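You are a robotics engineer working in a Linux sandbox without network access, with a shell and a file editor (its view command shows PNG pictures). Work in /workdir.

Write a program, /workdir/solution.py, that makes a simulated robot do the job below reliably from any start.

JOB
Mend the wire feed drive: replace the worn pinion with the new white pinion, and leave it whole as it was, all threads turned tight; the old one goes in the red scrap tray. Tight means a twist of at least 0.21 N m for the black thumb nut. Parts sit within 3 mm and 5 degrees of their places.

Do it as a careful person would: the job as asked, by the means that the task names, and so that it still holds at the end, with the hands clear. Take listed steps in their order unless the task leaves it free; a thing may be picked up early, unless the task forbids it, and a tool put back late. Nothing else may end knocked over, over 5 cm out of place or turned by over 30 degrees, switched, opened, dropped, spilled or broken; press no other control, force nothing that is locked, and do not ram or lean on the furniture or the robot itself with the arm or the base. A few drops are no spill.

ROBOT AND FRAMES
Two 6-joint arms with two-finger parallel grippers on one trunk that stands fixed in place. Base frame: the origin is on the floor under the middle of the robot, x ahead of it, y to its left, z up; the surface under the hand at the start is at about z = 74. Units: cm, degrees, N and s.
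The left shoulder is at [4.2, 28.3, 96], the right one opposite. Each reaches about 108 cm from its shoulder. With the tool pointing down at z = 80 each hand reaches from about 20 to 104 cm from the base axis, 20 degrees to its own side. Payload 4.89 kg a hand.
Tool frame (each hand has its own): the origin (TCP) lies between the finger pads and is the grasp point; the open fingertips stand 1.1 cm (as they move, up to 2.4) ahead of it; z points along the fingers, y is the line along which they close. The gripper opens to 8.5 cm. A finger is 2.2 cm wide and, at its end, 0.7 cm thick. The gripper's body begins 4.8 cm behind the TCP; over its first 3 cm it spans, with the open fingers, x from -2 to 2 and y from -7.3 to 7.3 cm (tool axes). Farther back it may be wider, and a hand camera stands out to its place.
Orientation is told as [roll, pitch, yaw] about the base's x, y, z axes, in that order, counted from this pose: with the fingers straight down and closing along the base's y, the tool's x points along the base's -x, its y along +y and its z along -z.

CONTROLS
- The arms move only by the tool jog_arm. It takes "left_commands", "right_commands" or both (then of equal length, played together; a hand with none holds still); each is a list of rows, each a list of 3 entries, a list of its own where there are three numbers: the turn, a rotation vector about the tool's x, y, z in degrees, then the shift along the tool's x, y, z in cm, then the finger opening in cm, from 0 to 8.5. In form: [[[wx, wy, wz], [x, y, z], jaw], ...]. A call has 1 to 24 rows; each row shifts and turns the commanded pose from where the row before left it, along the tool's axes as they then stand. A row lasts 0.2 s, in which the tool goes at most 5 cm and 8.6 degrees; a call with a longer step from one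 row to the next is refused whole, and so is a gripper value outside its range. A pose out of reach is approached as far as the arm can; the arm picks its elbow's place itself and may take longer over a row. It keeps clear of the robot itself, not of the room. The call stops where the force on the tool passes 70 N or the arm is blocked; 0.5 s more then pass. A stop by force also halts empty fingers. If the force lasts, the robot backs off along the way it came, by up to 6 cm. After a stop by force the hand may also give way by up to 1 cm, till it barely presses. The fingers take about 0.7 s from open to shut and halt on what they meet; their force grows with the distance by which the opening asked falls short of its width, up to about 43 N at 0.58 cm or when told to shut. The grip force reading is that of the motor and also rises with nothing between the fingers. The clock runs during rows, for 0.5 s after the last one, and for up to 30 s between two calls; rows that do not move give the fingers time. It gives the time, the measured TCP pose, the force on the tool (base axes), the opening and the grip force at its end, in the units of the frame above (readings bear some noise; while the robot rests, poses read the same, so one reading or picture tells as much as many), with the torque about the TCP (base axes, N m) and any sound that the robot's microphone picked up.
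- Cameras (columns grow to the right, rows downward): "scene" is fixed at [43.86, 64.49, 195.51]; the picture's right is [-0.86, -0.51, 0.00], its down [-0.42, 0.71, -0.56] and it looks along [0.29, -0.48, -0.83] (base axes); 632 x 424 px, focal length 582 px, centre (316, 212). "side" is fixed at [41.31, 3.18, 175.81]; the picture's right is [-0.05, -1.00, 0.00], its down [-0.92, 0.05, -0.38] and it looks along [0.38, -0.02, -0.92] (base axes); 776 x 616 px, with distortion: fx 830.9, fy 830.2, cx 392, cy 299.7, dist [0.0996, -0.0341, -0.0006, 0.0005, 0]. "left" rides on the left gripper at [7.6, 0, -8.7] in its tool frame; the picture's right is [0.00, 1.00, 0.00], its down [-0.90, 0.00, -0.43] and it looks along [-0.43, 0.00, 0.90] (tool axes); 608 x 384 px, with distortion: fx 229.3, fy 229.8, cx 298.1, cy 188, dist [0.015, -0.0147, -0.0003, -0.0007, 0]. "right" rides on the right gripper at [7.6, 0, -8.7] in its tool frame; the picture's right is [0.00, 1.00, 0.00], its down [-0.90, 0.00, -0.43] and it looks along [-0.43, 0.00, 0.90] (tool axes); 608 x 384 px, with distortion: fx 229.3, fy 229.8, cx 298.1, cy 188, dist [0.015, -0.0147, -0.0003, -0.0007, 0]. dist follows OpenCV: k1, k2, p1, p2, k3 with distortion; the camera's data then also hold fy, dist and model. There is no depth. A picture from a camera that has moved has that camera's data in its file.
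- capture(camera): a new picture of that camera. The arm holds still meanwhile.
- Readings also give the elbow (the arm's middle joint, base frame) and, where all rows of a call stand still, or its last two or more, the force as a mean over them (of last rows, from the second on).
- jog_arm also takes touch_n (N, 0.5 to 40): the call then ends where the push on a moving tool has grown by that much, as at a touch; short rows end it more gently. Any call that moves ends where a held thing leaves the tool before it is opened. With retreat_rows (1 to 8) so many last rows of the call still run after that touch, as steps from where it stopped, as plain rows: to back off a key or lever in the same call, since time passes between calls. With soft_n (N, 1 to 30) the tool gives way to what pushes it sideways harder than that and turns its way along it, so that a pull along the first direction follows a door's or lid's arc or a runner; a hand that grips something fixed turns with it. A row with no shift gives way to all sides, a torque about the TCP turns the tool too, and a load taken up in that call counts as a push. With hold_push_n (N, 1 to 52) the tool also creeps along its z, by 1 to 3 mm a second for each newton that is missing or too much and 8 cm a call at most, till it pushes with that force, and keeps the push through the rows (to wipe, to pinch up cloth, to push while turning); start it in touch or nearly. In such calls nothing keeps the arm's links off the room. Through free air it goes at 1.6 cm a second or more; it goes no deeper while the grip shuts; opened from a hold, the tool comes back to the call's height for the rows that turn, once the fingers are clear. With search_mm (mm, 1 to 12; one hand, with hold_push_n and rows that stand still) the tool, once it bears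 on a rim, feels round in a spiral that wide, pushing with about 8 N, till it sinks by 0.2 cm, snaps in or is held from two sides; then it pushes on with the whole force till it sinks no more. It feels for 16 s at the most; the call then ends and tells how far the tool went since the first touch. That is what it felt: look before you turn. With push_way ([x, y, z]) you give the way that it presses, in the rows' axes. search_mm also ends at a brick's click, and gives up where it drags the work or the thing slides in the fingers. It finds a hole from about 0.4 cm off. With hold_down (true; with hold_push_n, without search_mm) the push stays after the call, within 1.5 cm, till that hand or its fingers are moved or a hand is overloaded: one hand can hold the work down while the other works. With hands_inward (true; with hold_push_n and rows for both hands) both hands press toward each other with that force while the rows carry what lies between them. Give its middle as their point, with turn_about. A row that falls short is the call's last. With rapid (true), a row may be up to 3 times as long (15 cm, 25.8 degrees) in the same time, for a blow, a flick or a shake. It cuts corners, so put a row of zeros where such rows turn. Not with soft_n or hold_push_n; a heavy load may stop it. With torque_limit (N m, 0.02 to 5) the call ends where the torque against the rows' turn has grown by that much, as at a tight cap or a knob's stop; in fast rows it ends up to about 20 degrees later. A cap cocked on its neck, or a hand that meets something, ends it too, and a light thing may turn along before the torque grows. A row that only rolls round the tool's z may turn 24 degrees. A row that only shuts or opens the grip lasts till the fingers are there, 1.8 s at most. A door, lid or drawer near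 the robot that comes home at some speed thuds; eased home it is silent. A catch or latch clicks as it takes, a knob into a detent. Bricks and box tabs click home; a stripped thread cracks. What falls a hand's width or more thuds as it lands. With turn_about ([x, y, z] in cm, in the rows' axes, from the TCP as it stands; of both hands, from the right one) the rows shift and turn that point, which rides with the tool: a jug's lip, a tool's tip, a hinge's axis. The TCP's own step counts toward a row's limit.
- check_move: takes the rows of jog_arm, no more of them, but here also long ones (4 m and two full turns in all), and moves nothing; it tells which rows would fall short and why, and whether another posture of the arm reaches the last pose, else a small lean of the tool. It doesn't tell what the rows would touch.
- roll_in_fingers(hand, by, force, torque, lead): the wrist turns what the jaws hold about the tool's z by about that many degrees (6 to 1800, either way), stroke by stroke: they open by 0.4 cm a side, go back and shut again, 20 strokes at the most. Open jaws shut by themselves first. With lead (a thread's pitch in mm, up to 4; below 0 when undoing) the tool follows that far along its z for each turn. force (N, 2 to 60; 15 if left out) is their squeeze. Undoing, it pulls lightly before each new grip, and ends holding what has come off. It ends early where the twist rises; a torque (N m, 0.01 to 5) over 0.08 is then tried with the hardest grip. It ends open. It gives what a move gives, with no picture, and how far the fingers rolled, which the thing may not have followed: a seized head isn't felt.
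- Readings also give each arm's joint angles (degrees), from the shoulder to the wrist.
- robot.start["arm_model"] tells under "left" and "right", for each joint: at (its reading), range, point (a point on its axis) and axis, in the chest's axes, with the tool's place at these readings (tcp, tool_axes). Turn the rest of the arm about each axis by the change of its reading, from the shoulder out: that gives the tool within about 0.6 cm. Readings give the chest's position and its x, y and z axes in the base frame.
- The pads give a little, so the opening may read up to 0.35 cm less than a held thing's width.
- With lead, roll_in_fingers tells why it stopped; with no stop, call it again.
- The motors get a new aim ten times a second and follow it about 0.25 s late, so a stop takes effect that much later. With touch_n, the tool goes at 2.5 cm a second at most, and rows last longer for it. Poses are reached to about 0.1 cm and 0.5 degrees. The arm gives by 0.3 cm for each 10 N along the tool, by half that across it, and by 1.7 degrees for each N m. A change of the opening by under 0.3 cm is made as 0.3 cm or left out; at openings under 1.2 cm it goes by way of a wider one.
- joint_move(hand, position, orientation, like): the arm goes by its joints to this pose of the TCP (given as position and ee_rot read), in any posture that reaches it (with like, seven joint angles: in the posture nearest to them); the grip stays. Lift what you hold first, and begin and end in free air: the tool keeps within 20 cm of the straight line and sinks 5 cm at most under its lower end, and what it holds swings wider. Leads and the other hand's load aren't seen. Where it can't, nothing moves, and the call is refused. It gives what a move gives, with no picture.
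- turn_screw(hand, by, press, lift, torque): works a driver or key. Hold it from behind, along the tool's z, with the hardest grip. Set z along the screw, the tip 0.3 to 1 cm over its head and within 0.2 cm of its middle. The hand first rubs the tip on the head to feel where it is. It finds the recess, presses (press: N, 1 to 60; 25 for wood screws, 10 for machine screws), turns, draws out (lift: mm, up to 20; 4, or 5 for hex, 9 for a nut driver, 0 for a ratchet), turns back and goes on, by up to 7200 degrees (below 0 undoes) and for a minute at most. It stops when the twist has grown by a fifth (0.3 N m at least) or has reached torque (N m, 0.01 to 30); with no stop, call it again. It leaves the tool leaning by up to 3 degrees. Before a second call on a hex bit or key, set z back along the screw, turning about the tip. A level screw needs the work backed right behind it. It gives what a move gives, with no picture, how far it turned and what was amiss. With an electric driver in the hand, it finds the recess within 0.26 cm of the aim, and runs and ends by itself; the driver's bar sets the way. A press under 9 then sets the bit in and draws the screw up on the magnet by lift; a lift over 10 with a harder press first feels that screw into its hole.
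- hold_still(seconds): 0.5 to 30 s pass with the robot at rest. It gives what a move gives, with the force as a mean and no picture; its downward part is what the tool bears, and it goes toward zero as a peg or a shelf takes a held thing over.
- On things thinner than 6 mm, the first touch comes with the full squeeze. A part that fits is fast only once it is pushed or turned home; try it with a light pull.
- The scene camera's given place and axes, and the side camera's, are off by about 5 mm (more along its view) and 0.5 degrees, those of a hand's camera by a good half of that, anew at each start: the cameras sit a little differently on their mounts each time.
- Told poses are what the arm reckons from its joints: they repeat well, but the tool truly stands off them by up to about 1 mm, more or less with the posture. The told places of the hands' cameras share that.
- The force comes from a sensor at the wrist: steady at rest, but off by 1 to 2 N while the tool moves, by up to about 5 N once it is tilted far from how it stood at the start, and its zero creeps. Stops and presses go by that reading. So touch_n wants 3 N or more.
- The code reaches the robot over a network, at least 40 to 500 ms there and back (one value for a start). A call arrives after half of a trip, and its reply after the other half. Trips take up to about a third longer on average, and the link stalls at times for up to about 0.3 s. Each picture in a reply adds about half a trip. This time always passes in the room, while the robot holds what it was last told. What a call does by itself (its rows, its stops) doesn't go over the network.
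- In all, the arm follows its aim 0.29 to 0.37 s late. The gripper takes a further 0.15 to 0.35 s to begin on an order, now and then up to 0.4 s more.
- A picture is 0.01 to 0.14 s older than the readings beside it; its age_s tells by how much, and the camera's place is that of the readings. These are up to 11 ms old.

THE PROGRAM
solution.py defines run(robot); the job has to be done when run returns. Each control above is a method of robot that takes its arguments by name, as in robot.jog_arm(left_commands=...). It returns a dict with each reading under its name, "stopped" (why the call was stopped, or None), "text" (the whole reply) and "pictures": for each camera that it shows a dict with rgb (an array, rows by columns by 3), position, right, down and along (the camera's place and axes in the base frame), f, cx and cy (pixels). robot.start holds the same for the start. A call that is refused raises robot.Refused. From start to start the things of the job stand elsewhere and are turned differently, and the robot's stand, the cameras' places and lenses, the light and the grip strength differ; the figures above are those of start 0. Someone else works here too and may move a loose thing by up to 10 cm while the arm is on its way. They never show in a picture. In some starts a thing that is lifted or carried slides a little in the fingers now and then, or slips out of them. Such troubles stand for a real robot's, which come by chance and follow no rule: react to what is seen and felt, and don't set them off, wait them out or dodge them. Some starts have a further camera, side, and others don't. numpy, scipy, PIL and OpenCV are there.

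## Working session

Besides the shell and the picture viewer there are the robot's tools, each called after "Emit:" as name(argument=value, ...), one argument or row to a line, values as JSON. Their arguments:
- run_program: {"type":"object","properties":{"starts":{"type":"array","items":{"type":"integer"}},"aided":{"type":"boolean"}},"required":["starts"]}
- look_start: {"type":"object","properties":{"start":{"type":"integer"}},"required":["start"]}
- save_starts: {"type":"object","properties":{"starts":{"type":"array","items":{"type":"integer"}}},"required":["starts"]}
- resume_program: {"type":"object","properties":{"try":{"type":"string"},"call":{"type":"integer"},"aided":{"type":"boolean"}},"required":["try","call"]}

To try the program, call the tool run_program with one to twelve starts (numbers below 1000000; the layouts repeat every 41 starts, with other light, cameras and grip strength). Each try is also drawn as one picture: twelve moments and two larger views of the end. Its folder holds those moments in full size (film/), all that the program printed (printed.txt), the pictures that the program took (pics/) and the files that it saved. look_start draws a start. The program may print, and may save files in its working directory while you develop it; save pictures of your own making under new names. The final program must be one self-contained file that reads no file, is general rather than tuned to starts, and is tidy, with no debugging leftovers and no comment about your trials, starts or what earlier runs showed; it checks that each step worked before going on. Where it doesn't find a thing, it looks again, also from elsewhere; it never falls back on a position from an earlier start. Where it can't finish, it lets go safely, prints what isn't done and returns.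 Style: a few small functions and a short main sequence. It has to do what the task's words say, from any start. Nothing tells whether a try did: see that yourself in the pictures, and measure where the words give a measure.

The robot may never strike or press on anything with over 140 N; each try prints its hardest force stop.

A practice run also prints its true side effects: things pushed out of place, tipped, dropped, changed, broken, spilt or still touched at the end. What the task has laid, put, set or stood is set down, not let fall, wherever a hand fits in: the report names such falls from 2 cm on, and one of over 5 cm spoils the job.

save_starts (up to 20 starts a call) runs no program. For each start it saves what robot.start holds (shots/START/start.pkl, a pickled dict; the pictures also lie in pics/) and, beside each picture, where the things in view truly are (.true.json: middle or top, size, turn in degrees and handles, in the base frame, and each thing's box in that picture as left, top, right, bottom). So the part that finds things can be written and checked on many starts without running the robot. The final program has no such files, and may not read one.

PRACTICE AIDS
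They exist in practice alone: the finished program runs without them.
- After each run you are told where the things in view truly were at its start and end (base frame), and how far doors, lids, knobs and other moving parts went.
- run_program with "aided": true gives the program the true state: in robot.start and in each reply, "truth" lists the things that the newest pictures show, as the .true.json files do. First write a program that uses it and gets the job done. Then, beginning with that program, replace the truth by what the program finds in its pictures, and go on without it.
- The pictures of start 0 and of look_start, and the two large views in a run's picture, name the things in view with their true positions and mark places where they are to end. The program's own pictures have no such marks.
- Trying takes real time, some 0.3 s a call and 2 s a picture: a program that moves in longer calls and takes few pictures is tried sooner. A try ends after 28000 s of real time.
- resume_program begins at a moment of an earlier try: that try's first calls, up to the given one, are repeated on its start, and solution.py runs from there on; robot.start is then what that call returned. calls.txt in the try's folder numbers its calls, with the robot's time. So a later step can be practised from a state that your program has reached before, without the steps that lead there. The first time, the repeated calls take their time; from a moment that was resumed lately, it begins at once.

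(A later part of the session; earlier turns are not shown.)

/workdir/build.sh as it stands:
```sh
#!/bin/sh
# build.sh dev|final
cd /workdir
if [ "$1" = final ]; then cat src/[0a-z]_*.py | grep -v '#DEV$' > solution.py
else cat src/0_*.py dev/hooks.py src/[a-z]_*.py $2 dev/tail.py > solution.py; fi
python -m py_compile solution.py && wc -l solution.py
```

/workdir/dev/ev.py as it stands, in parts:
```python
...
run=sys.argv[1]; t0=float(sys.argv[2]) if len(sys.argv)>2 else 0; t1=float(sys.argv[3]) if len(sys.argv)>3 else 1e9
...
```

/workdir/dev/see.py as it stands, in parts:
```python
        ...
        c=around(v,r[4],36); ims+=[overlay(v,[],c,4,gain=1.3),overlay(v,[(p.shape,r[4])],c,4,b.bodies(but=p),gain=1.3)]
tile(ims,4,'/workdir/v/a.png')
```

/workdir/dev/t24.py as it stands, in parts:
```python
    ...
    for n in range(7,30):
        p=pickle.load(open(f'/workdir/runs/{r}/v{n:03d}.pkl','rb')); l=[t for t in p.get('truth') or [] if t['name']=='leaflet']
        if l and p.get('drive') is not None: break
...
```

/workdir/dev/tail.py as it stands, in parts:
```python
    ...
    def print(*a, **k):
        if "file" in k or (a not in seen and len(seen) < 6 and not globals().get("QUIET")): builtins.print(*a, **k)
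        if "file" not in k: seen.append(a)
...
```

```bash
cd /workdir && cat src/e_act.py src/z_job.py; cat dev/hooks.py dev/tail.py dev/x_slip.py
```

```text
# ------------------------------------------------------------------ handling

YAW_LIMIT = 135
PLAY = 1.1                      # by which the fingers are wider than a part as they come
LEAD, THREAD = 0.125, 2200      # of the nuts: cm a turn, and degrees from first thread to tight
TIGHT = 0.30                    # N m
WOBBLE = [(r * np.cos(a), r * np.sin(a)) for r, count in ((0, 1), (0.17, 6), (0.32, 10))
          for a in np.arange(count) * 2 * np.pi / count]


def room(bench, part, tool, width):
    """The gap that the open hand has at this pose, up to 1 cm."""
    return min(gap((gripper(width + PLAY), tool), bench.bodies(but=part)), 1.0)


def times_missed(part, tool):
    return sum(norm(tool - T) < 1.5 for T in part.misses)


def proper_grasp(arm, bench, part):
    """The tool's pose for the grip with which the part is put in, if it can be had."""
    usual = yaw_of(bench.drive @ part.seat @ part.grip)
    tools = sorted((part.pose @ pose(yaw=turn) @ part.grip for turn in part.turns), key=lambda tool: abs(yaw_of(tool) - usual))
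    if bench.over_seat(part) < 1.5:
        return tools[0]
    if tilt_of(part.pose) > 1 or part.pose[2, 3] > bench.table + 0.6:
        return None
    rooms = [(room(bench, part, tool, part.width), tool) for tool in tools
             if abs(yaw_of(tool)) <= YAW_LIMIT and not times_missed(part, tool)]
    return next((tool for free, tool in sorted(rooms, key=lambda pair: -pair[0]) if free > 0.05 and arm.reaches(tool)), None)


def any_grasps(part):
    """Ways to take a part however it lies: the tool's pose, the width between the fingers, and how awkward it is."""
    up = part.pose[:3, 2]
    if abs(up[2]) < 0.95:
        yaws = np.degrees(np.arctan2(up[1], up[0])) + np.arange(0, 360, 90)
    else:
        yaws = yaw_of(part.pose) + np.arange(0, 360, 30 if len(part.turns) > 2 else 90)
    styles = [(0, 0, 0.9), *product(range(-30, 31, 15), (0, -0.7, 0.7), [3.0])]
    for yaw, (pitch, aside, deepest) in product(yaws, styles):
        heading, lean = pose(*apply(part.pose, part.shape[0].centre), yaw=yaw), np.sin(np.radians(pitch))
        _, ys, zs = rim(part.shape, inv(heading) @ part.pose).T
        z = max(zs.min() + 0.2 + 1.1 * abs(lean), zs.max() - deepest, -1.0)
        middle, width = (ys[zs > z].min() + ys[zs > z].max()) / 2, np.ptp(ys[zs > z])
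        tips = heading @ hand_pose(aside - 1.3 * lean, middle, z, 0, pitch)
        if width < 6 and abs(yaw_of(tips)) <= YAW_LIMIT:
            yield tips @ pose(z=-FINGERTIPS), width, width + 10 * (z + 2 * abs(aside))


def shut(arm, part, width, slack=0.35):
    arm.grip(0.0)
    if abs(arm.width - width) > slack:
        raise Trouble(f"the fingers missed the {part.name}")


def close_on(arm, bench, part, tool, width, slack=0.35):
    """Brings the open fingers down round the part and shuts them."""
    part.misses += (tool,)
    arm.jaw = width + PLAY
    is_cramped = bench.near_drive(tool, 2) or room(bench, part, tool, width) < 0.5
    top = bench.table + CLEAR if is_cramped else bounds(*part.body)[1][2] + 1
    arm.travel(tool @ pose(z=-max(top + FINGERTIPS - tool[2, 3], 1)), bench.table + TRAVEL)
    arm.feel(tool, 8)
    off = (inv(tool) @ arm.tool)[:3, 3]
    if off[2] < -slack:
        raise Trouble(f"the fingers met something over the {part.name}")
    arm.hold = inv(tool @ pose(off[0], 0, off[2])) @ part.pose
    shut(arm, part, width, slack)


def passing(arm, bench, tool):
    """The tool's pose, brought to the height at which the hand and its load pass over all that is there."""
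    points = np.vstack([apply(tool, edges(gripper(arm.width))[0]), apply(tool @ arm.hold, edges(arm.part.shape)[0])])
    needed = np.clip(tops(bench.bodies(but=arm.part), points, 1.0), bench.table + LOW, bench.table + CLEAR)
    return pose(z=(needed - points[:, 2]).max()) @ tool


def lift(arm, bench, part):
    """Takes charge of the gripped part; on the drive, draws it up by feel."""
    force = 30 if bench.over_seat(part) < 1.5 else 10
    arm.part, arm.least_width, part.settled = part, arm.width - 0.8, False
    if bench.near_drive(part.pose, 2) and arm.feel(passing(arm, bench, arm.tool), force):
        raise Trouble(f"the {arm.forget_part().name} does not come off")
    part.misses = ()


def carry(arm, bench, tool):
    """Carries the held part until the tool is over this pose, no higher than the things on the way demand."""
    line = between(arm.tool, tool, 1.2)
    heights = [passing(arm, bench, T)[2, 3] for T in line]
    safe = maximum_filter1d(heights, 3, mode="nearest")
    corners = [k for k in range(len(line)) if k in (0, len(line) - 1) or np.ptp(safe[k - 1:k + 2]) > 0.1]
    arm.move(*[raised(line[k], safe[k]) for k in corners], raised(tool, heights[-1]))


def held_at(arm, place):
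    """The held part's pose at a place, turned as the part allows so that the hand stands as usual."""
    usual = yaw_of(arm.part.seat @ arm.part.grip)
    return min((place @ pose(yaw=turn) for turn in arm.part.turns), key=lambda T: abs(yaw_of(T @ inv(arm.hold)) - usual))


def set_down(arm, bench, tool):
    """Lowers the held part until it stands, which should be with the tool at this pose, and lets go."""
    carry(arm, bench, tool)
    touched = arm.feel(pose(z=-1) @ tool, 4)
    note("set down", arm.part.name, "height", (arm.tool - tool)[2, 3].round(2))  #DEV
    if not touched or (arm.tool - tool)[2, 3] > 1.5:
        bench.places = [T for T in bench.places if apart(T, tool) > 5]
        raise Trouble(f"the {arm.part.name} did not meet the ground where it should")
    arm.forget_part()
    arm.grip(arm.width + PLAY)
    arm.move(arm.tool @ pose(z=-3))


def free_place(arm, bench, part, hold, turned, toward):
    """The tool's pose, turned like the given one, that sets the part on a bare place with room round it."""
    tool = pose(*-(turned @ hold)[:3, 3]) @ turned
    tool = pose(z=-min(bounds(part.shape, tool @ hold)[0][2], bounds(gripper(2), tool)[0][2])) @ tool
    others = bench.bodies(but=part)
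    for spacing, place in product((5, 3), sorted(bench.places, key=lambda place: apart(place, toward))):
        T = pose(*place[:3, 3]) @ tool
        if gap((part.shape, T @ hold), others) > spacing and gap((gripper(5), T), others) > 1 and arm.reaches(T):
            return T
    raise Trouble("there is no bare place on the table")


def park(arm, bench, toward):
    is_proper = tilt_of(arm.part.grip @ arm.hold) < 1
    turned = held_at(arm, bench.drive) @ inv(arm.hold) if is_proper else arm.tool
    set_down(arm, bench, free_place(arm, bench, arm.part, arm.hold, turned, toward))


def slide_out(arm, bench, part):
    """Slides a part that the fingers cannot get round toward bare mat, with the fingertips on its top."""
    low, high = bounds(*part.body)
    tools = [hand_pose(*(low + high)[:2] / 2, high[2] + FINGERTIPS, yaw) @ pose(x=shift)
             for shift, yaw in product((0, -0.5, 0.5), (0, 90, -90))]
    tool = max(tools, key=lambda tool: room(bench, part, tool, 0))
    way = (free_place(arm, bench, part, inv(tool) @ part.pose, tool, part.pose) - tool)[:2, 3]
    slide = pose(*5 * way / norm(way))
    note("slide out", part.name, numbers(tool @ DOWN), way)  #DEV
    arm.jaw, part.misses = 0.0, (*part.misses, tool)
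    arm.travel(raised(tool, bench.table + TRAVEL), bench.table + TRAVEL)
    if arm.feel(tool @ pose(z=0.5), 5) and (arm.tool - tool)[2, 3] < 2.5:
        arm.play([np.eye(4)] * 5 + arm.steps([slide @ arm.tool], 0.4), hold_push_n=7)
        part.pose = slide @ part.pose
    arm.move(arm.tool @ pose(z=-3))


def turn_up(arm, bench, part):
    """Moves a part that lies badly to a bare place, and turns it toward upright as far as one grip allows."""
    find_bare_places(arm, bench)
    leans = [(pitch, 0) for pitch in range(-30, 61, 15)] + [(0, -30), (0, 30)]
    ends, plans = [hand_pose(0, 0, 0, 90 * arm.outward, *lean) for lean in leans], []
    for tool, width, awkward in any_grasps(part):
        doubt = awkward + 200 * max(0, 0.5 - room(bench, part, tool, width)) + 40 * times_missed(part, tool)
        costs = [tilt_of(end @ inv(tool) @ part.pose) + tilt_of(end @ DOWN) / 20 for end in ends]
        plans.append((min(costs) + doubt, tool, width, ends[np.argmin(costs)]))
    for cost, tool, width, end in sorted(plans, key=lambda plan: plan[0]):
        if arm.reaches(tool):
            is_stuck = len(part.misses) % 2 == 0 and (part.misses or room(bench, part, tool, width) < 0)
            if is_stuck and bench.on_table(part):
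                return slide_out(arm, bench, part)
            note("turn up", part.name, round(cost), numbers(tool @ DOWN), round(width, 2), numbers(end @ DOWN))  #DEV
            place = free_place(arm, bench, part, inv(tool) @ part.pose, end, part.pose)
            close_on(arm, bench, part, tool, width, slack=0.3 * width)
            lift(arm, bench, part)
            return set_down(arm, bench, place)
    raise OutOfReach(f"the {arm.side} hand does not reach the {part.name}")


def fetch(arm, bench, part):
    """Takes a part by its proper grip and tells so; where that cannot be had, puts it more handily instead."""
    tool = proper_grasp(arm, bench, part)
    if tool is None:
        turn_up(arm, bench, part)
        return False
    close_on(arm, bench, part, tool, part.width)
    lift(arm, bench, part)
    return True


def insert(arm, bench, slack):
    """Threads the held part onto its post and lowers it to within slack of its seat."""
    tool = held_at(arm, bench.drive @ arm.part.seat) @ inv(arm.hold)
    carry(arm, bench, tool)
    for x, y in WOBBLE:
        if x or y:
            arm.move(pose(z=0.7) @ arm.tool, raised(tool @ pose(x, y), arm.tool[2, 3] + 0.7))
        arm.feel(pose(z=-0.8) @ tool @ pose(x, y), 8)
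        note("insert", arm.part.name, (x, y), "height", (arm.tool - tool)[2, 3].round(2), arm.sounds[-1])  #DEV
        if (arm.tool - tool)[2, 3] < slack:
            return
    raise Trouble(f"the {arm.part.name} does not go onto its post")


def stroke(arm, bench, nut, yaw, **options):
    """Turns the gripped nut until the hand has this yaw, following it along its thread."""
    height = (nut.pose - bench.drive @ nut.seat)[2, 3]
    degrees = yaw_of(arm.tool) - yaw
    sink = np.clip(LEAD * degrees / 360, min(height - 1, 0), max(height, 0))
    turned = arm.spin(degrees, sink, **options)
    nut.pose = pose(z=-sink * turned / degrees) @ nut.pose
    return abs(turned)


def take_new_grip(arm, nut, yaw):
    arm.grip(nut.width + PLAY)
    arm.spin(yaw_of(arm.tool) - yaw, (arm.tool - nut.pose @ nut.grip)[2, 3])
    shut(arm, nut, nut.width)


def unscrew(arm, bench, nut):
    """Turns a nut back, stroke by stroke, until a light pull lifts it."""
    close_on(arm, bench, nut, hand_pose(*(nut.pose @ nut.grip)[:3, 3], -YAW_LIMIT), nut.width)
    nut.settled, turned = False, 0.0
    while turned < 2 * THREAD:
        turned += stroke(arm, bench, nut, YAW_LIMIT)
        if bench.over_seat(nut) > 0.6 and not arm.feel(pose(z=0.7) @ arm.tool, 6):
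            note("unscrewed", turned)  #DEV
            arm.hold = inv(nut.grip)
            return lift(arm, bench, nut)
        take_new_grip(arm, nut, -YAW_LIMIT)
    raise Trouble(f"the {nut.name} does not come off its thread")


def twist_up(arm, zero):
    """Turns on in small steps for as long as the nut may be getting tight. Tells whether it did."""
    curve = []  #DEV
    for step in range(12):
        arm.play([pose(yaw=4), np.eye(4), np.eye(4)])
        curve.append(round(arm.twist - zero, 2)); note("  twist", round(yaw_of(arm.tool)), curve)  #DEV
        if arm.twist - zero > TIGHT:
            return True
        if step > 5 and arm.twist - zero < 0.08:
            break
    return False


def screw_on(arm, bench, nut):
    """Turns the nut that is gripped on its stud until it is tight."""
    turned = 0.0
    while turned < 2 * THREAD:
        arm.grip(nut.width + PLAY)
        zero = arm.twist
        take_new_grip(arm, nut, YAW_LIMIT)
        turned += 20 + stroke(arm, bench, nut, -YAW_LIMIT, per_row=24 if bench.over_seat(nut) > 0.3 else 8, torque_limit=0.2)
        note("stroke", round(turned), arm.stopped[:40], arm.twist, arm.width, arm.tool[2, 3], bench.over_seat(nut))  #DEV
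        if arm.stopped and twist_up(arm, zero):
            return
    raise Trouble(f"the {nut.name} does not get tight")


def let_go(arm, bench):
    """Frees the hand and raises it; what it holds is set down first."""
    for _ in range(3):
        try:
            if arm.part:
                park(arm, bench, arm.tool)
        except Trouble as trouble:
            print(trouble)
    if arm.part:
        arm.forget_part()
    arm.grip(max(arm.width + PLAY, arm.jaw))
    arm.play(arm.steps([raised(arm.tool, max(arm.tool[2, 3], bench.table + TRAVEL))], 2.0))


def stand_by(arm, bench):
    """Takes the hand out of the other's way."""
    aside = hand_pose(48, 54 * arm.outward, bench.table + 33)
    if apart(arm.tool, aside) > 2:
        arm.travel(aside, bench.table + TRAVEL, within=np.inf)


# ------------------------------------------------------------------- the job

TRIES = 20
HANDOVER = pose(60, -4)     # both hands reach the table here


def take_off(arm, bench, part):
    """Takes a part off the drive. Done once it is seen clear of it."""
    if part.misses or not part.settled:
        find(arm, bench, part)
        if bench.on_table(part):
            return True
    find_bare_places(arm, bench)
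    if part.colour == "black" and bench.over_seat(part) < 1.1:
        unscrew(arm, bench, part)
    elif not fetch(arm, bench, part):
        return False
    park(arm, bench, HANDOVER if part.colour == "brown" else bench.drive @ pose(-20, 4))
    return False


def put_on(arm, bench, part):
    """Fetches a part and makes it fast. Done once it is seen in its seat."""
    find(arm, bench, part)
    if bench.over_seat(part) < 0.3 and (part.settled or part.colour not in ("black", "blue")):
        return True
    if part.colour == "black" and bench.over_seat(part) < 1.1:
        close_on(arm, bench, part, hand_pose(*(part.pose @ part.grip)[:3, 3], YAW_LIMIT), part.width)
    elif fetch(arm, bench, part):
        arm.sounds.clear()
        insert(arm, bench, {"black": 1.05, "blue": 0.7}.get(part.colour, 0.8))
        if part.colour == "blue":
            arm.feel(pose(z=-3) @ arm.tool, 25)
            part.settled = any("snap" in sound or "click" in sound for sound in arm.sounds)
            note("cap", arm.sounds, (arm.tool @ arm.hold - bench.drive @ part.seat)[2, 3])  #DEV
        part.pose = raised(bench.drive @ part.seat, arm.forget_part().pose[2, 3])
    else:
        return False
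    if part.colour == "black":
        screw_on(arm, bench, part)
        part.settled = True
    let_go(arm, bench)
    return False


def scrap(arm, bench, part):
    """Stands a part in the tray. Done once it is seen there."""
    find_tray(arm, bench)
    find(arm, bench, part)
    if part.settled and bench.over_tray(part.pose):
        return True
    if fetch(arm, bench, part):
        set_down(arm, bench, held_at(arm, bench.tray @ pose(z=TRAY_FLOOR)) @ inv(arm.hold))
        part.settled = True
    return False


def hand_over(arm, bench, part):
    """Brings a part to where both hands reach it."""
    find_bare_places(arm, bench)
    find(arm, bench, part)
    if fetch(arm, bench, part):
        park(arm, bench, HANDOVER)


def attempt(bench, step, arm, *parts):
    """Tries a step once and tells whether its aim is reached."""
    note("==", step.__name__, [t.name for t in parts])  #DEV
    try:
        stand_by(arm.other, bench)
        return step(arm, bench, *parts)
    except Trouble as trouble:
        print(trouble)
        note("TROUBLE", trouble, numbers(inv(bench.drive) @ arm.tool @ DOWN) if bench.drive is not None else "")  #DEV
        let_go(arm, bench)
        if isinstance(trouble, OutOfReach) and step is not hand_over:
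            attempt(bench, hand_over, arm.other, *parts)
        return False


def run(robot):
    left, right = Arm(robot, "left"), Arm(robot, "right")
    left.other, right.other = right, left
    old, new = make_parts()
    *kept, worn = old
    bench = Bench([*old, new])
    watch(robot, bench)  #DEV
    steps = [(find_drive, left), (find_tray, right), *[(take_off, left, part) for part in old],
             *[(put_on, left, part) for part in [new, *reversed(kept)]], (scrap, right, worn)]
    try:
        while steps and any(attempt(bench, *steps[0]) for _ in range(TRIES)):
            steps.pop(0)
        for arm in (right, left):
            arm.travel(arm.home, bench.table + TRAVEL, within=np.inf)
    except Trouble as trouble:
        print(trouble)
    for step, _, *parts in steps:
        print("not done:", step.__name__.replace("_", " "), *[part.name for part in parts])
    note("END", len(steps))  #DEV
import pickle, time, warnings
warnings.simplefilter("ignore")
np.set_printoptions(precision=2, suppress=True, linewidth=200)
_LOG = open("log.txt", "w"); _T = [0.0]; _N = [0]
def note(*a):
    print("%6.1f" % _T[0], *a, file=_LOG, flush=True)
def trace(arm, options):
    r = arm.reply; _T[0] = r["time"]
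    note("      .", arm.side[0], numbers(arm.tool @ DOWN), "w", arm.width, "F", r[arm.side + "_force"], "T", arm.twist, options or "", arm.stopped[:60], arm.sounds[-1])
_CAP = {}; RANKS = []
def keep_view(arm, picture):
    _N[0] += 1; p = {k: v for k, v in picture.items() if k != "rgb"}
    p.update(tool=arm.tool, width=arm.width, correction=arm.correction, jpg=cv2.imencode(".png", picture["rgb"])[1], truth=_CAP.get("truth"))
    b = _CAP.get("bench")
    if b: p.update(drive=b.drive, card=b.card, tray=b.tray, poses={q.name: q.pose for q in b.parts})
    pickle.dump(p, open("v%03d.pkl" % _N[0], "wb")); note("view", _N[0])
def show_ranks(ranks, bench, part):
    ranks.sort(key=lambda r: -r[0]); seen = []
    for score, f, n, c, T, *_ in ranks:
        key = (round(tilt_of(T) / 20), *np.round(T[:2, 3] / 4))
        if key not in seen and len(seen) < 3:
            seen.append(key); note("  guess", part.name, "score %.0f found %.2f n %d colour %.2f tilt %.0f" % (score, f, n, c, tilt_of(T)), numbers(inv(bench.drive) @ T), "of", len(ranks))
    for t in _CAP.get("truth") or []:
        if t["name"].endswith(part.name.split()[-1]) and "tilt" in t:
            note("  guess truth", t["name"], apply(inv(bench.drive), t["centre"]), "yaw", t["yaw"], "tilt", t["tilt"])
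def watch(robot, bench):
    _CAP["bench"] = bench; capture = robot.capture
    def wrapped(**k):
        r = capture(**k); _CAP["truth"] = r.get("truth"); 
        if isinstance(_CAP["truth"], dict): _CAP["truth"] = _CAP["truth"].get("things")
        return r
    robot.capture = wrapped




_run = run
def run(robot):
    import traceback, builtins, sys
    global print
    seen = []
    def print(*a, **k):
        if "file" in k or (a not in seen and len(seen) < 6 and not globals().get("QUIET")): builtins.print(*a, **k)
        if "file" not in k: seen.append(a)
    try: _run(robot)
    except Exception as e:
        note(traceback.format_exc()); builtins.print("CRASH", repr(e)[:150])


import random
_play = Arm.play; _P = 0.3; _SEEDED = []
def _slipping(self, steps, **options):
    if not _SEEDED:
        _SEEDED.append(1); random.seed(int(self.robot.start["pictures"]["left"]["rgb"].sum() % 100003) + SALT)
    if self.part and not options and len(steps) > 8 and random.random() < _P:
        k = random.randrange(1, min(len(steps) - 2, 20))
        rows = self.commands(steps[:k + 3])
        for row in list(rows.values())[0][k:]: row[2] = self.width + 1.0
        self.read(self.robot.jog_arm(**rows)); self.jaw = 0.0
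        note("INJECT", self.part.name, numbers(inv(_CAP["bench"].drive) @ self.tool @ self.hold)[:3])
        self.stopped = "left the tool"
        raise Trouble(f"the {self.forget_part().name} slipped from the fingers")
    return _play(self, steps, **options)
Arm.play = _slipping
SALT = 0
```

```bash
cd /workdir && rm -rf dev/src_v5 && cp -r src dev/src_v5 && ./build.sh dev && cat dev/ev.py dev/tr.py
```

```text
1232 solution.py
import sys,re
# compact event log: found lines with the nearest truth
run=sys.argv[1]; t0=float(sys.argv[2]) if len(sys.argv)>2 else 0; t1=float(sys.argv[3]) if len(sys.argv)>3 else 1e9
import numpy as np
truth=[]; view=0; last=''; best=''; out=[]
for l in open(f'/workdir/runs/{run}/log.txt'):
    m=re.match(r' *([\d.]+) (.*)',l)
    if not m: print(l.rstrip()); continue
    t,r=float(m[1]),m[2]
    if r.startswith('      .'): continue
    if r.startswith('view'): view=int(r.split()[1]); truth=[]; best=''; continue
    if 'guess truth' in r:
        c=np.array(re.search(r'\[(.*)\]',r)[1].split(),float); truth.append((c,r.split('tilt')[1].strip())); continue
    if 'guess' in r:
        if not best: best=re.search(r'score.*?tilt',r)[0][:-4].replace('score ','s').replace('found ','f').replace('colour ','c').replace('n ','n')
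        continue
    if not t0<=t<=t1: continue
    if r.startswith('found'):
        c=np.array(re.search(r'\[(.*)\]',r)[1].split(),float)
        s=f"v{view} found {r[6:r.index('[')].strip()} ({c[0]:.1f},{c[1]:.1f},{c[2]:.1f}) tilt {r.split('tilt')[1].strip()} {best}"
        if truth:
            k=min(truth,key=lambda q:np.hypot(*(q[0][:2]-c[:2]))); s+=f" | true ({k[0][0]:.1f},{k[0][1]:.1f},{k[0][2]:.1f}) {k[1]}"
        r=s
    r=re.sub(r' +',' ',r).replace('np.float64','')
    if r.startswith('insert') and '(0.0), (0.0)' in r and float(r.split('height')[1].split()[0])<1.1: continue
    if r.startswith('unreach'): continue
    if r.startswith('=='):
        if r==last: continue
        last=r
    if r.startswith('TROUBLE'): r=f'v{view} '+r
    if r.startswith('set down') and abs(float(r.split()[-1]))<0.15: continue
    if r.startswith(('stroke','  twist',' twist','check')): continue
    if out and out[-1][1][5:40]==r[5:40] and 'TROUBLE' in r: continue
    out.append((t,r))
for t,r in out: print(int(t),r[:150])
import sys,subprocess,re
# only the troubled stretches of the runs
for run in sys.argv[1:]:
    L=subprocess.run(['python','/workdir/dev/ev.py',run],capture_output=True,text=True).stdout.splitlines()
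    print('#####',run); hot=0
    for l in L:
        if 'INJECT' in l: continue
        if re.search('TROUBLE|turn up|slide|END|Trace|Error|insert|forgotten|hand_over',l): hot=2
        elif 'found' not in l: continue
        if hot>0:
            l=re.sub(r'(TROUBLE) the (.*?) \[.*',r'!\2',l).replace('slipped from the fingers','slipped').replace('found ','')
            l=re.sub(r'(turn up|slide out) .*? (\d+ )?\[.*',r'\1 \2',l); l=re.sub(r' n-?\d+ c[\d.]+','',l)
            print(l[:120]); hot-=1
```

Emit:
run_program(
  starts=[225,226,227,228,229,230,231,232],
  aided=true,
)

```text
start 225: the program ran to its end; ended at 1161 s after 512 calls; force stops 0; side effects: none; picture: runs/028_start225/film.png
truly, at the start (base frame, cm): white pinion middle [67.8, 32.8, 74.9], turned 103.0 degrees; brass wire guide middle [74.9, 5.0, 83.1], turned -90.0 degrees; red bearing bar middle [72.0, 5.0, 84.9], turned -90.0 degrees; steel feed roller middle [72.0, 8.2, 83.1], turned -90.0 degrees; steel feed roller middle [72.0, 1.8, 83.1], turned -90.0 degrees; black thumb nut middle [72.0, 8.2, 86.2], turned -90.0 degrees; black thumb nut middle [72.0, 1.8, 86.2], turned -90.0 degrees; worn pinion middle [72.0, 5.0, 82.0], turned -90.0 degrees; scrap top [75.0, -27.0, 74.4], turned -90.0 degrees; red scrap tray middle [75.0, -27.0, 75.5], turned -90.0 degrees
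truly, at the end (base frame, cm): white pinion middle [72.0, 5.0, 82.0], turned 101.0 degrees; brass wire guide middle [74.9, 5.0, 83.1], turned -90.0 degrees; red bearing bar middle [72.0, 5.0, 84.9], turned -90.0 degrees; steel feed roller middle [72.0, 8.2, 83.1], turned -90.0 degrees; steel feed roller middle [72.0, 1.7, 83.1], turned -89.0 degrees; black thumb nut middle [72.0, 8.2, 86.2], turned 20.0 degrees; black thumb nut middle [72.0, 1.8, 86.2], turned 115.0 degrees; worn pinion middle [74.7, -27.2, 75.3], turned -89.0 degrees; scrap top [75.0, -27.0, 74.4], turned -90.0 degrees; red scrap tray middle [75.0, -27.0, 75.5], turned -90.0 degrees

start 226: the program ran to its end; ended at 1160 s after 526 calls; force stops 0; side effects: none; picture: runs/028_start226/film.png
truly, at the start (base frame, cm): white pinion middle [69.0, 28.6, 74.9], turned -62.0 degrees; brass wire guide middle [69.9, 15.0, 83.1], turned -90.0 degrees; red bearing bar middle [67.0, 15.0, 84.9], turned -90.0 degrees; steel feed roller middle [67.0, 18.2, 83.1], turned -90.0 degrees; steel feed roller middle [67.0, 11.8, 83.1], turned -90.0 degrees; black thumb nut middle [67.0, 18.2, 86.2], turned -90.0 degrees; black thumb nut middle [67.0, 11.8, 86.2], turned -90.0 degrees; worn pinion middle [67.0, 15.0, 82.0], turned -90.0 degrees; scrap top [70.0, -17.0, 74.4], turned -90.0 degrees; red scrap tray middle [70.0, -17.0, 75.5], turned -90.0 degrees
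truly, at the end (base frame, cm): white pinion middle [67.0, 15.0, 82.0], turned 126.0 degrees; brass wire guide middle [69.9, 15.0, 83.1], turned -90.0 degrees; red bearing bar middle [67.0, 14.9, 84.9], turned -90.0 degrees; steel feed roller middle [67.0, 18.2, 83.1], turned -90.0 degrees; steel feed roller middle [67.0, 11.8, 83.1], turned -90.0 degrees; black thumb nut middle [67.0, 18.2, 86.2], turned 22.0 degrees; black thumb nut middle [67.0, 11.8, 86.2], turned 116.0 degrees; worn pinion middle [69.7, -17.2, 75.3], turned -90.0 degrees; scrap top [70.0, -17.0, 74.4], turned -90.0 degrees; red scrap tray middle [70.0, -17.0, 75.5], turned -90.0 degrees
the fingers missed the left feed roller

start 227: the program ran to its end; ended at 1155 s after 548 calls; force stops 0; side effects: none; picture: runs/028_start227/film.png
truly, at the start (base frame, cm): white pinion middle [66.6, 28.0, 74.9], turned 136.0 degrees; brass wire guide middle [69.8, 10.0, 83.1], turned -90.0 degrees; red bearing bar middle [67.0, 10.0, 84.9], turned -90.0 degrees; steel feed roller middle [67.0, 13.2, 83.1], turned -90.0 degrees; steel feed roller middle [67.0, 6.8, 83.1], turned -90.0 degrees; black thumb nut middle [67.0, 13.2, 86.2], turned -90.0 degrees; black thumb nut middle [67.0, 6.8, 86.2], turned -90.0 degrees; worn pinion middle [67.0, 10.0, 82.0], turned -90.0 degrees; scrap top [70.0, -22.0, 74.4], turned -90.0 degrees
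truly, at the end (base frame, cm): white pinion middle [67.0, 10.0, 82.0], turned 174.0 degrees; brass wire guide middle [69.9, 10.0, 83.1], turned -90.0 degrees; red bearing bar middle [67.0, 9.9, 84.9], turned 90.0 degrees; steel feed roller middle [67.0, 13.2, 83.1], turned -90.0 degrees; steel feed roller middle [67.0, 6.8, 83.1], turned -90.0 degrees; black thumb nut middle [67.0, 13.2, 86.2], turned 21.0 degrees; black thumb nut middle [67.0, 6.8, 86.2], turned 112.0 degrees; worn pinion middle [69.7, -22.0, 75.3], turned -90.0 degrees; scrap top [70.0, -22.0, 74.4], turned -90.0 degrees
the bearing bar slipped from the fingers

start 228: the program ran to its end; ended at 1175 s after 561 calls; force stops 0; side effects: none; picture: runs/028_start228/film.png
truly, at the start (base frame, cm): white pinion middle [89.8, 25.9, 74.9], turned -119.0 degrees; brass wire guide middle [84.8, 0.0, 83.1], turned -90.0 degrees; red bearing bar middle [82.0, 0.0, 84.9], turned -90.0 degrees; steel feed roller middle [82.0, 3.2, 83.1], turned -90.0 degrees; steel feed roller middle [82.0, -3.2, 83.1], turned -90.0 degrees; blue pinion cap middle [82.0, 0.0, 83.6], turned -90.0 degrees; black thumb nut middle [82.0, 3.2, 86.2], turned -90.0 degrees; black thumb nut middle [82.0, -3.2, 86.2], turned -90.0 degrees; worn pinion middle [82.0, 0.0, 82.0], turned -90.0 degrees; scrap top [85.0, -32.0, 74.4], turned -90.0 degrees; red scrap tray middle [85.0, -32.0, 75.5], turned -90.0 degrees
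truly, at the end (base frame, cm): white pinion middle [82.0, 0.0, 82.0], turned -66.0 degrees; brass wire guide middle [84.9, 0.0, 83.1], turned -90.0 degrees; red bearing bar middle [82.0, 0.1, 84.9], turned -91.0 degrees; steel feed roller middle [82.0, 3.2, 83.1], turned -90.0 degrees; steel feed roller middle [82.0, -3.2, 83.1], turned -90.0 degrees; blue pinion cap middle [82.0, 0.0, 83.6], turned -90.0 degrees; black thumb nut middle [82.0, 3.2, 86.2], turned 117.0 degrees; black thumb nut middle [82.0, -3.2, 86.2], turned 117.0 degrees; worn pinion middle [84.7, -32.0, 75.3], turned -90.0 degrees; scrap top [85.0, -32.0, 74.4], turned -90.0 degrees; red scrap tray middle [85.0, -32.0, 75.5], turned -90.0 degrees
the fingers missed the left thumb nut

start 229: the program ran to its end; ended at 1267 s after 532 calls; force stops 0; side effects: none; picture: runs/028_start229/film.png
truly, at the start (base frame, cm): white pinion middle [86.7, 14.6, 74.9], turned -147.0 degrees; brass wire guide middle [84.8, 0.0, 83.1], turned -90.0 degrees; red bearing bar middle [82.0, 0.0, 84.9], turned -90.0 degrees; steel feed roller middle [82.0, 3.2, 83.1], turned -90.0 degrees; steel feed roller middle [82.0, -3.2, 83.1], turned -90.0 degrees; black thumb nut middle [82.0, 3.2, 86.2], turned -90.0 degrees; black thumb nut middle [82.0, -3.2, 86.2], turned -90.0 degrees; worn pinion middle [82.0, 0.0, 82.0], turned -90.0 degrees; scrap top [85.0, -32.0, 74.4], turned -90.0 degrees; red scrap tray middle [85.0, -32.0, 75.5], turned -90.0 degrees
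truly, at the end (base frame, cm): white pinion middle [82.0, -0.1, 82.0], turned 30.0 degrees; brass wire guide middle [84.9, 0.0, 83.1], turned -90.0 degrees; red bearing bar middle [82.0, 0.0, 84.9], turned -90.0 degrees; steel feed roller middle [82.0, 3.2, 83.1], turned -90.0 degrees; steel feed roller middle [82.0, -3.2, 83.1], turned -90.0 degrees; black thumb nut middle [82.0, 3.2, 86.2], turned 20.0 degrees; black thumb nut middle [82.0, -3.2, 86.2], turned 117.0 degrees; worn pinion middle [84.8, -31.9, 75.3], turned -99.0 degrees; scrap top [85.0, -32.0, 74.4], turned -90.0 degrees; red scrap tray middle [85.0, -32.0, 75.5], turned -90.0 degrees
the fingers missed the worn pinion

start 230: the program ran to its end; ended at 1343 s after 527 calls; force stops 0; side effects: none; picture: runs/028_start230/film.png
truly, at the start (base frame, cm): white pinion middle [79.1, -1.4, 74.9], turned 23.0 degrees; brass wire guide middle [79.9, 15.0, 83.1], turned -90.0 degrees; red bearing bar middle [77.0, 15.0, 84.9], turned -90.0 degrees; steel feed roller middle [77.0, 18.2, 83.1], turned -90.0 degrees; steel feed roller middle [77.0, 11.8, 83.1], turned -90.0 degrees; black thumb nut middle [77.0, 18.2, 86.2], turned -90.0 degrees; black thumb nut middle [77.0, 11.8, 86.2], turned -90.0 degrees; worn pinion middle [77.0, 15.0, 82.0], turned -90.0 degrees; scrap top [80.0, -17.0, 74.4], turned -90.0 degrees; red scrap tray middle [80.0, -17.0, 75.5], turned -90.0 degrees
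truly, at the end (base frame, cm): white pinion middle [77.0, 15.0, 82.0], turned 30.0 degrees; brass wire guide middle [79.9, 15.0, 83.1], turned -90.0 degrees; red bearing bar middle [77.0, 15.0, 84.9], turned -90.0 degrees; steel feed roller middle [77.0, 18.2, 83.1], turned -90.0 degrees; steel feed roller middle [77.0, 11.8, 83.1], turned -90.0 degrees; black thumb nut middle [77.0, 18.2, 86.2], turned 19.0 degrees; black thumb nut middle [77.0, 11.8, 86.2], turned 114.0 degrees; worn pinion middle [79.7, -17.2, 75.3], turned -90.0 degrees; scrap top [80.0, -17.0, 74.4], turned -90.0 degrees; red scrap tray middle [80.0, -17.0, 75.5], turned -90.0 degrees
the fingers missed the white pinion

start 231: the program ran to its end; ended at 1104 s after 501 calls; force stops 0; side effects: none; picture: runs/028_start231/film.png
truly, at the start (base frame, cm): white pinion middle [65.4, 25.0, 74.9], turned -176.0 degrees; brass wire guide middle [74.9, 5.0, 83.1], turned -90.0 degrees; red bearing bar middle [72.0, 5.0, 84.9], turned -90.0 degrees; steel feed roller middle [72.0, 8.2, 83.1], turned -90.0 degrees; steel feed roller middle [72.0, 1.8, 83.1], turned -90.0 degrees; black thumb nut middle [72.0, 8.2, 86.2], turned -90.0 degrees; black thumb nut middle [72.0, 1.8, 86.2], turned -90.0 degrees; worn pinion middle [72.0, 5.0, 82.0], turned -90.0 degrees; scrap top [75.0, -27.0, 74.4], turned -90.0 degrees; red scrap tray middle [75.0, -27.0, 75.5], turned -90.0 degrees
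truly, at the end (base frame, cm): white pinion middle [72.0, 5.0, 82.0], turned 174.0 degrees; brass wire guide middle [74.9, 5.0, 83.1], turned -90.0 degrees; red bearing bar middle [72.1, 4.9, 84.9], turned -90.0 degrees; steel feed roller middle [72.0, 8.2, 83.1], turned -90.0 degrees; steel feed roller middle [72.0, 1.8, 83.1], turned -89.0 degrees; black thumb nut middle [72.0, 8.2, 86.2], turned 118.0 degrees; black thumb nut middle [72.0, 1.8, 86.2], turned 115.0 degrees; worn pinion middle [74.5, -27.2, 75.3], turned -90.0 degrees; scrap top [75.0, -27.0, 74.4], turned -90.0 degrees; red scrap tray middle [75.0, -27.0, 75.5], turned -90.0 degrees

start 232: the program ran to its end; ended at 1203 s after 527 calls; force stops 0; side effects: none; picture: runs/028_start232/film.png
truly, at the start (base frame, cm): white pinion middle [83.0, 21.5, 74.9], turned 179.0 degrees; brass wire guide middle [79.8, 0.0, 83.1], turned -90.0 degrees; red bearing bar middle [77.0, 0.0, 84.9], turned -90.0 degrees; steel feed roller middle [77.0, 3.2, 83.1], turned -90.0 degrees; steel feed roller middle [77.0, -3.2, 83.1], turned -90.0 degrees; black thumb nut middle [77.0, 3.2, 86.2], turned -90.0 degrees; black thumb nut middle [77.0, -3.2, 86.2], turned -90.0 degrees; worn pinion middle [77.0, 0.0, 82.0], turned -90.0 degrees; scrap top [80.0, -32.0, 74.4], turned -90.0 degrees
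truly, at the end (base frame, cm): white pinion middle [77.0, 0.0, 82.0], turned 173.0 degrees; brass wire guide middle [79.8, 0.0, 83.1], turned -90.0 degrees; red bearing bar middle [76.9, 0.0, 84.9], turned -90.0 degrees; steel feed roller middle [77.0, 3.1, 83.1], turned -90.0 degrees; steel feed roller middle [77.0, -3.2, 83.1], turned -90.0 degrees; black thumb nut middle [77.0, 3.2, 86.2], turned 109.0 degrees; black thumb nut middle [77.0, -3.2, 86.2], turned 117.0 degrees; worn pinion middle [79.6, -32.1, 75.3], turned -90.0 degrees; scrap top [80.0, -32.0, 74.4], turned -90.0 degrees
the fingers missed the white pinion
```

```bash
cd /workdir && python dev/tr.py 028_start225 028_start226 028_start227 028_start228 028_start229 028_start230 028_start231 028_start232; python dev/ev.py 028_start227 | grep -n -i "bar\|TROUBLE"
```

```text
##### 028_start225
1161 END 0
##### 028_start226
657 v50 !fingers missed the left feed roller
675 v54 left feed roller (-15.9,19.7,0.0) tilt 0 s235 f0.83 | true (-16.1,19.7,1.2) 0
1159 END 0
##### 028_start227
285 v17 !bearing bar slipped
292 v19 bearing bar (-7.6,-1.1,0.0) tilt 0 s191 f0.75 | true (-7.6,-1.0,0.8) 175
627 insert left feed roller ((0.0), (0.0)) height 2.31 
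630 insert left feed roller ((0.17), (0.0)) height 2.35 
634 insert left feed roller ((0.08500000000000002), (0.14722431864335458)) height 0.01 
642 v53 left feed roller (-0.1,3.2,7.9) tilt 0 s75 f0.63 | true (0.0,3.3,9.1) 0
724 slide out 
748 v62 bearing bar (-11.6,-3.0,-0.0) tilt 0 s300 f0.86 
758 turn up 7 
788 v65 bearing bar (-20.0,-8.1,0.0) tilt 0 s320 f0.85 | true (-20.0,-8.0,0.5) 180
1155 END 0
##### 028_start228
745 insert bearing bar ((0.0), (0.0)) height 2.31 
748 insert bearing bar ((0.17), (0.0)) height 2.33 
752 insert bearing bar ((0.08500000000000002), (0.14722431864335458)) height 2.33 
755 insert bearing bar ((-0.08499999999999996), (0.14722431864335458)) height 2.3 
760 insert bearing bar ((-0.17), (2.0818995585505005e-17)) height 0.04 
768 v60 bearing bar (-0.1,0.1,10.4) tilt 0 s277 f0.82 | true (0.0,0.0,10.9) 0
784 v62 !fingers missed the left thumb nut
818 v74 left thumb nut (-27.8,-10.0,0.0) tilt 0 s112 f0.90 | true (-27.7,-10.1,0.8) 0
835 insert left thumb nut ((0.0), (0.0)) height 1.12 
838 insert left thumb nut ((0.17), (0.0)) height 1.29 
842 insert left thumb nut ((0.08500000000000002), (0.14722431864335458)) height 1.27 
845 insert left thumb nut ((-0.08499999999999996), (0.14722431864335458)) height 1.3 
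848 insert left thumb nut ((-0.17), (2.0818995585505005e-17)) height 1.24 
852 insert left thumb nut ((-0.08500000000000008), (-0.14722431864335453)) height 1.15 
855 insert left thumb nut ((0.08500000000000002), (-0.14722431864335458)) height 0.75 
972 v76 left thumb nut (-0.0,3.2,11.4) tilt 0 s85 f0.71 | true (0.0,3.1,12.2) 0
1175 END 0
##### 028_start229
875 insert left thumb nut ((0.0), (0.0)) height 1.14 
879 insert left thumb nut ((0.17), (0.0)) height 1.12 
883 insert left thumb nut ((0.08500000000000002), (0.14722431864335458)) height 0.77 
1010 v64 left thumb nut (-0.0,3.2,11.4) tilt 0 s95 f0.80 | true (0.1,3.3,12.2) 0
1198 v71 !fingers missed the worn pinion
1221 v76 worn pinion (-17.5,-16.9,0.0) tilt 0 s104 f0.80 | true (-17.6,-16.9,0.9) 0
1266 END 0
##### 028_start230
619 v38 !fingers missed the white pinion
639 v42 white pinion (9.2,-14.8,-0.0) tilt 0 s76 f0.80 | true (9.2,-14.8,0.9) 0
1342 END 0
##### 028_start231
1104 END 0
##### 028_start232
562 v42 !fingers missed the white pinion
579 v46 white pinion (12.9,17.2,0.0) tilt 0 s80 f0.82 | true (13.1,17.3,0.9) 0
872 insert left thumb nut ((0.0), (0.0)) height 1.15 
875 insert left thumb nut ((0.17), (0.0)) height 0.97 
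988 v72 left thumb nut (-0.0,3.2,11.4) tilt 0 s86 f0.72 | true (0.1,3.2,12.2) 0
1203 END 0
14:267 == take_off ['bearing bar']
15:285 v17 TROUBLE the bearing bar slipped from the fingers [-5.18 -2.18 13.83 0.1 0. 90.16]
17:292 v19 found bearing bar (-7.6,-1.1,0.0) tilt 0 s191 f0.75 n110 c0.98 | true (-7.6,-1.0,0.8) 175
47:693 == put_on ['bearing bar']
48:712 v59 found bearing bar (-7.5,-1.1,0.0) tilt 0 s182 f0.73 n105 c0.96 | true (-7.6,-1.0,0.8) 175
49:724 slide out bearing bar [59.46 8.84 77.38 0. 0. 0. ] [-6.46 -2.92]
50:748 v62 found bearing bar (-11.6,-3.0,-0.0) tilt 0 s300 f0.86 n166 c0.89 
51:758 turn up bearing bar 7 [ 55.25 6.36 76.8 0. 30. -109.41] 3.0 [ 0. 0. 0. 0. 30. 90.]
52:788 v65 found bearing bar (-20.0,-8.1,0.0) tilt 0 s320 f0.85 n173 c0.91 | true (-20.0,-8.0,0.5) 180
53:820 v67 found bearing bar (0.0,-0.1,10.4) tilt 0 s217 f0.72 n44 c0.92 | true (0.0,-0.0,10.9) 180
```

View /workdir/runs/028_start227/film.png

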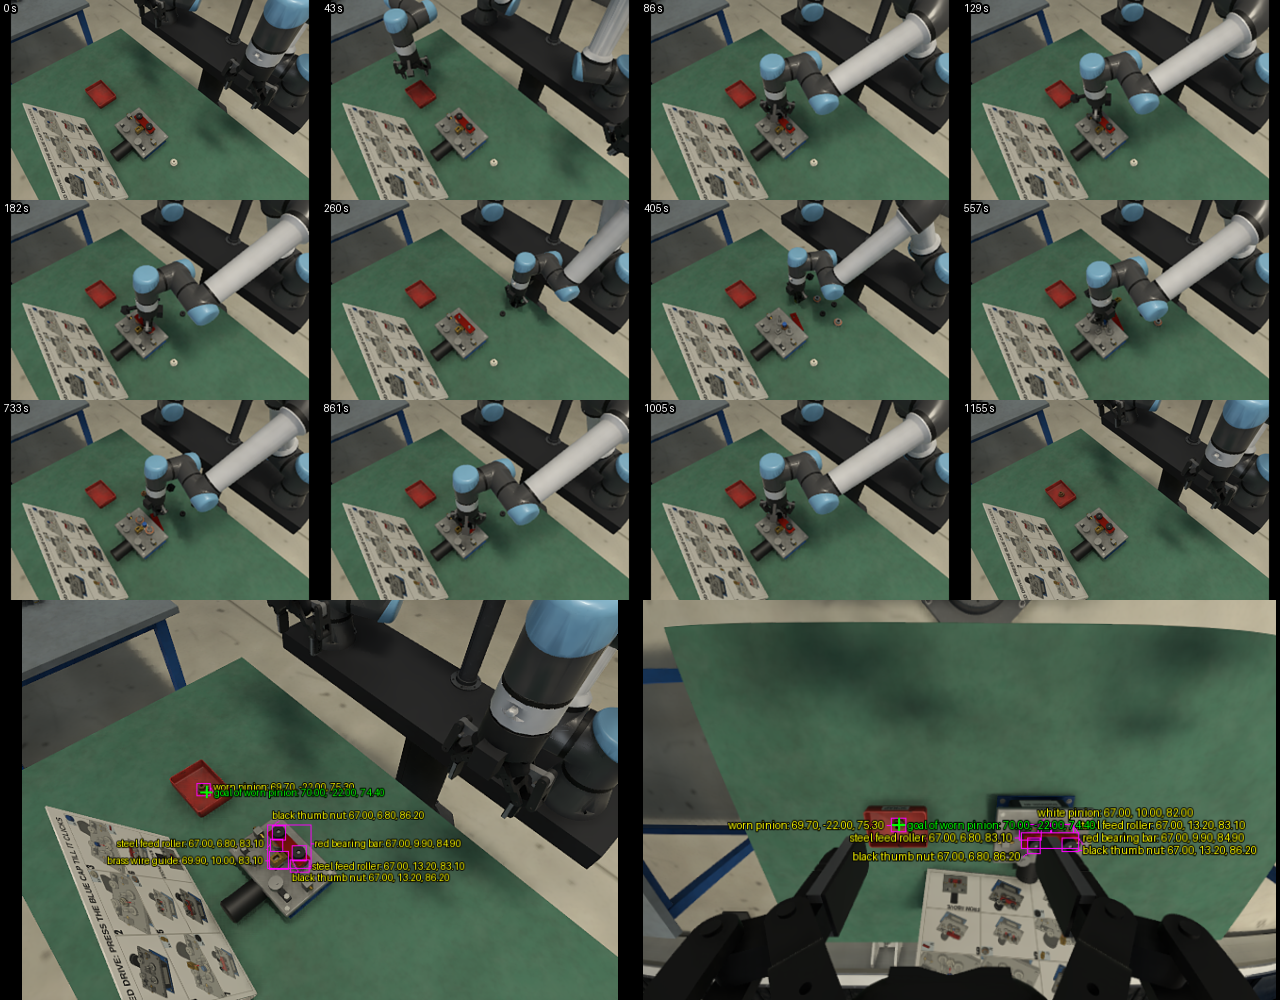

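```bash
cd /workdir && cat dev/see.py | head -40; python - <<'E'
import pickle,cv2,numpy as np
def load(r,n):
    p=pickle.load(open(f'/workdir/runs/{r}/v{n:03d}.pkl','rb')); return p,cv2.imdecode(p['jpg'],1)[:,:,::-1]
def crop(r,n):
    p,im=load(r,n)
    t=[t for t in p['truth'] if 'bar' in t['name']]
    hsv=cv2.cvtColor(np.ascontiguousarray(im),cv2.COLOR_BGR2HSV)
    m=((hsv[...,0]<8)|(hsv[...,0]>172))&(hsv[...,1]>130)
    n_,l,s,c=cv2.connectedComponentsWithStats(m.astype(np.uint8))
    k=1+np.argmax(s[1:,4]); x,y=c[k].astype(int)
    x=np.clip(x,90,608-90); y=np.clip(y,60,384-60)
    o=cv2.resize(im[y-60:y+60,x-90:x+90],None,fx=3.3,fy=3.3,interpolation=cv2.INTER_CUBIC)
    cv2.putText(o,f"{r[-3:]} v{n} tilt {t[0].get('tilt') if t else '?'}",(5,20),0,0.7,(255,255,255),2)
    return o
import subprocess
print(subprocess.run("python dev/ev.py 028_start225 | grep 'bar'",shell=True,capture_output=True,text=True).stdout)
a=[crop('028_start227',n) for n in (58,64,65,67)]
cv2.imwrite('/workdir/v/a.png',np.vstack([np.hstack(a[:2]),np.hstack(a[2:])]))
E
```

```text
from lib import *
import lib
# see.py run n name : re-run the recogniser on views n-1,n and draw the best guesses
run,n,name=sys.argv[1],int(sys.argv[2]),sys.argv[3]
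b=bench_at(run,n); p=b.named[name]; views=[lv(run,n-1),lv(run,n)]
ranks=[]; lib.show_ranks=lambda r,*a: ranks.extend(r)
near=(views[0].tool+views[1].tool)/2
T=lib.part_in(views,b,p,near); ranks.sort(key=lambda r:-r[0]); ims=[]
for r in ranks[:int(sys.argv[4]) if len(sys.argv)>4 else 2]:
    print('s%.0f/%.0f f%.2f u%.0f c%.2f-%.2f t%.0f'%(r[0],r[6],r[1],r[2],r[3],r[5],tilt_of(r[4])), numbers(inv(b.drive)@r[4]).round(2))
    for v in views:
        c=around(v,r[4],36); ims+=[overlay(v,[],c,4,gain=1.3),overlay(v,[(p.shape,r[4])],c,4,b.bodies(but=p),gain=1.3)]
tile(ims,4,'/workdir/v/a.png')
289 == take_off ['bearing bar']
327 v19 found bearing bar (-28.1,7.9,-0.0) tilt 0 s353 f0.92 n181 c0.92 | true (-28.1,7.8,0.5) 0
739 == put_on ['bearing bar']
760 v57 found bearing bar (-28.1,7.9,0.0) tilt 0 s350 f0.92 n180 c0.93 | true (-28.1,7.8,0.5) 0
797 v59 found bearing bar (0.0,0.0,10.4) tilt 0 s275 f0.82 n54 c0.93 | true (0.0,-0.1,10.9) 0
```

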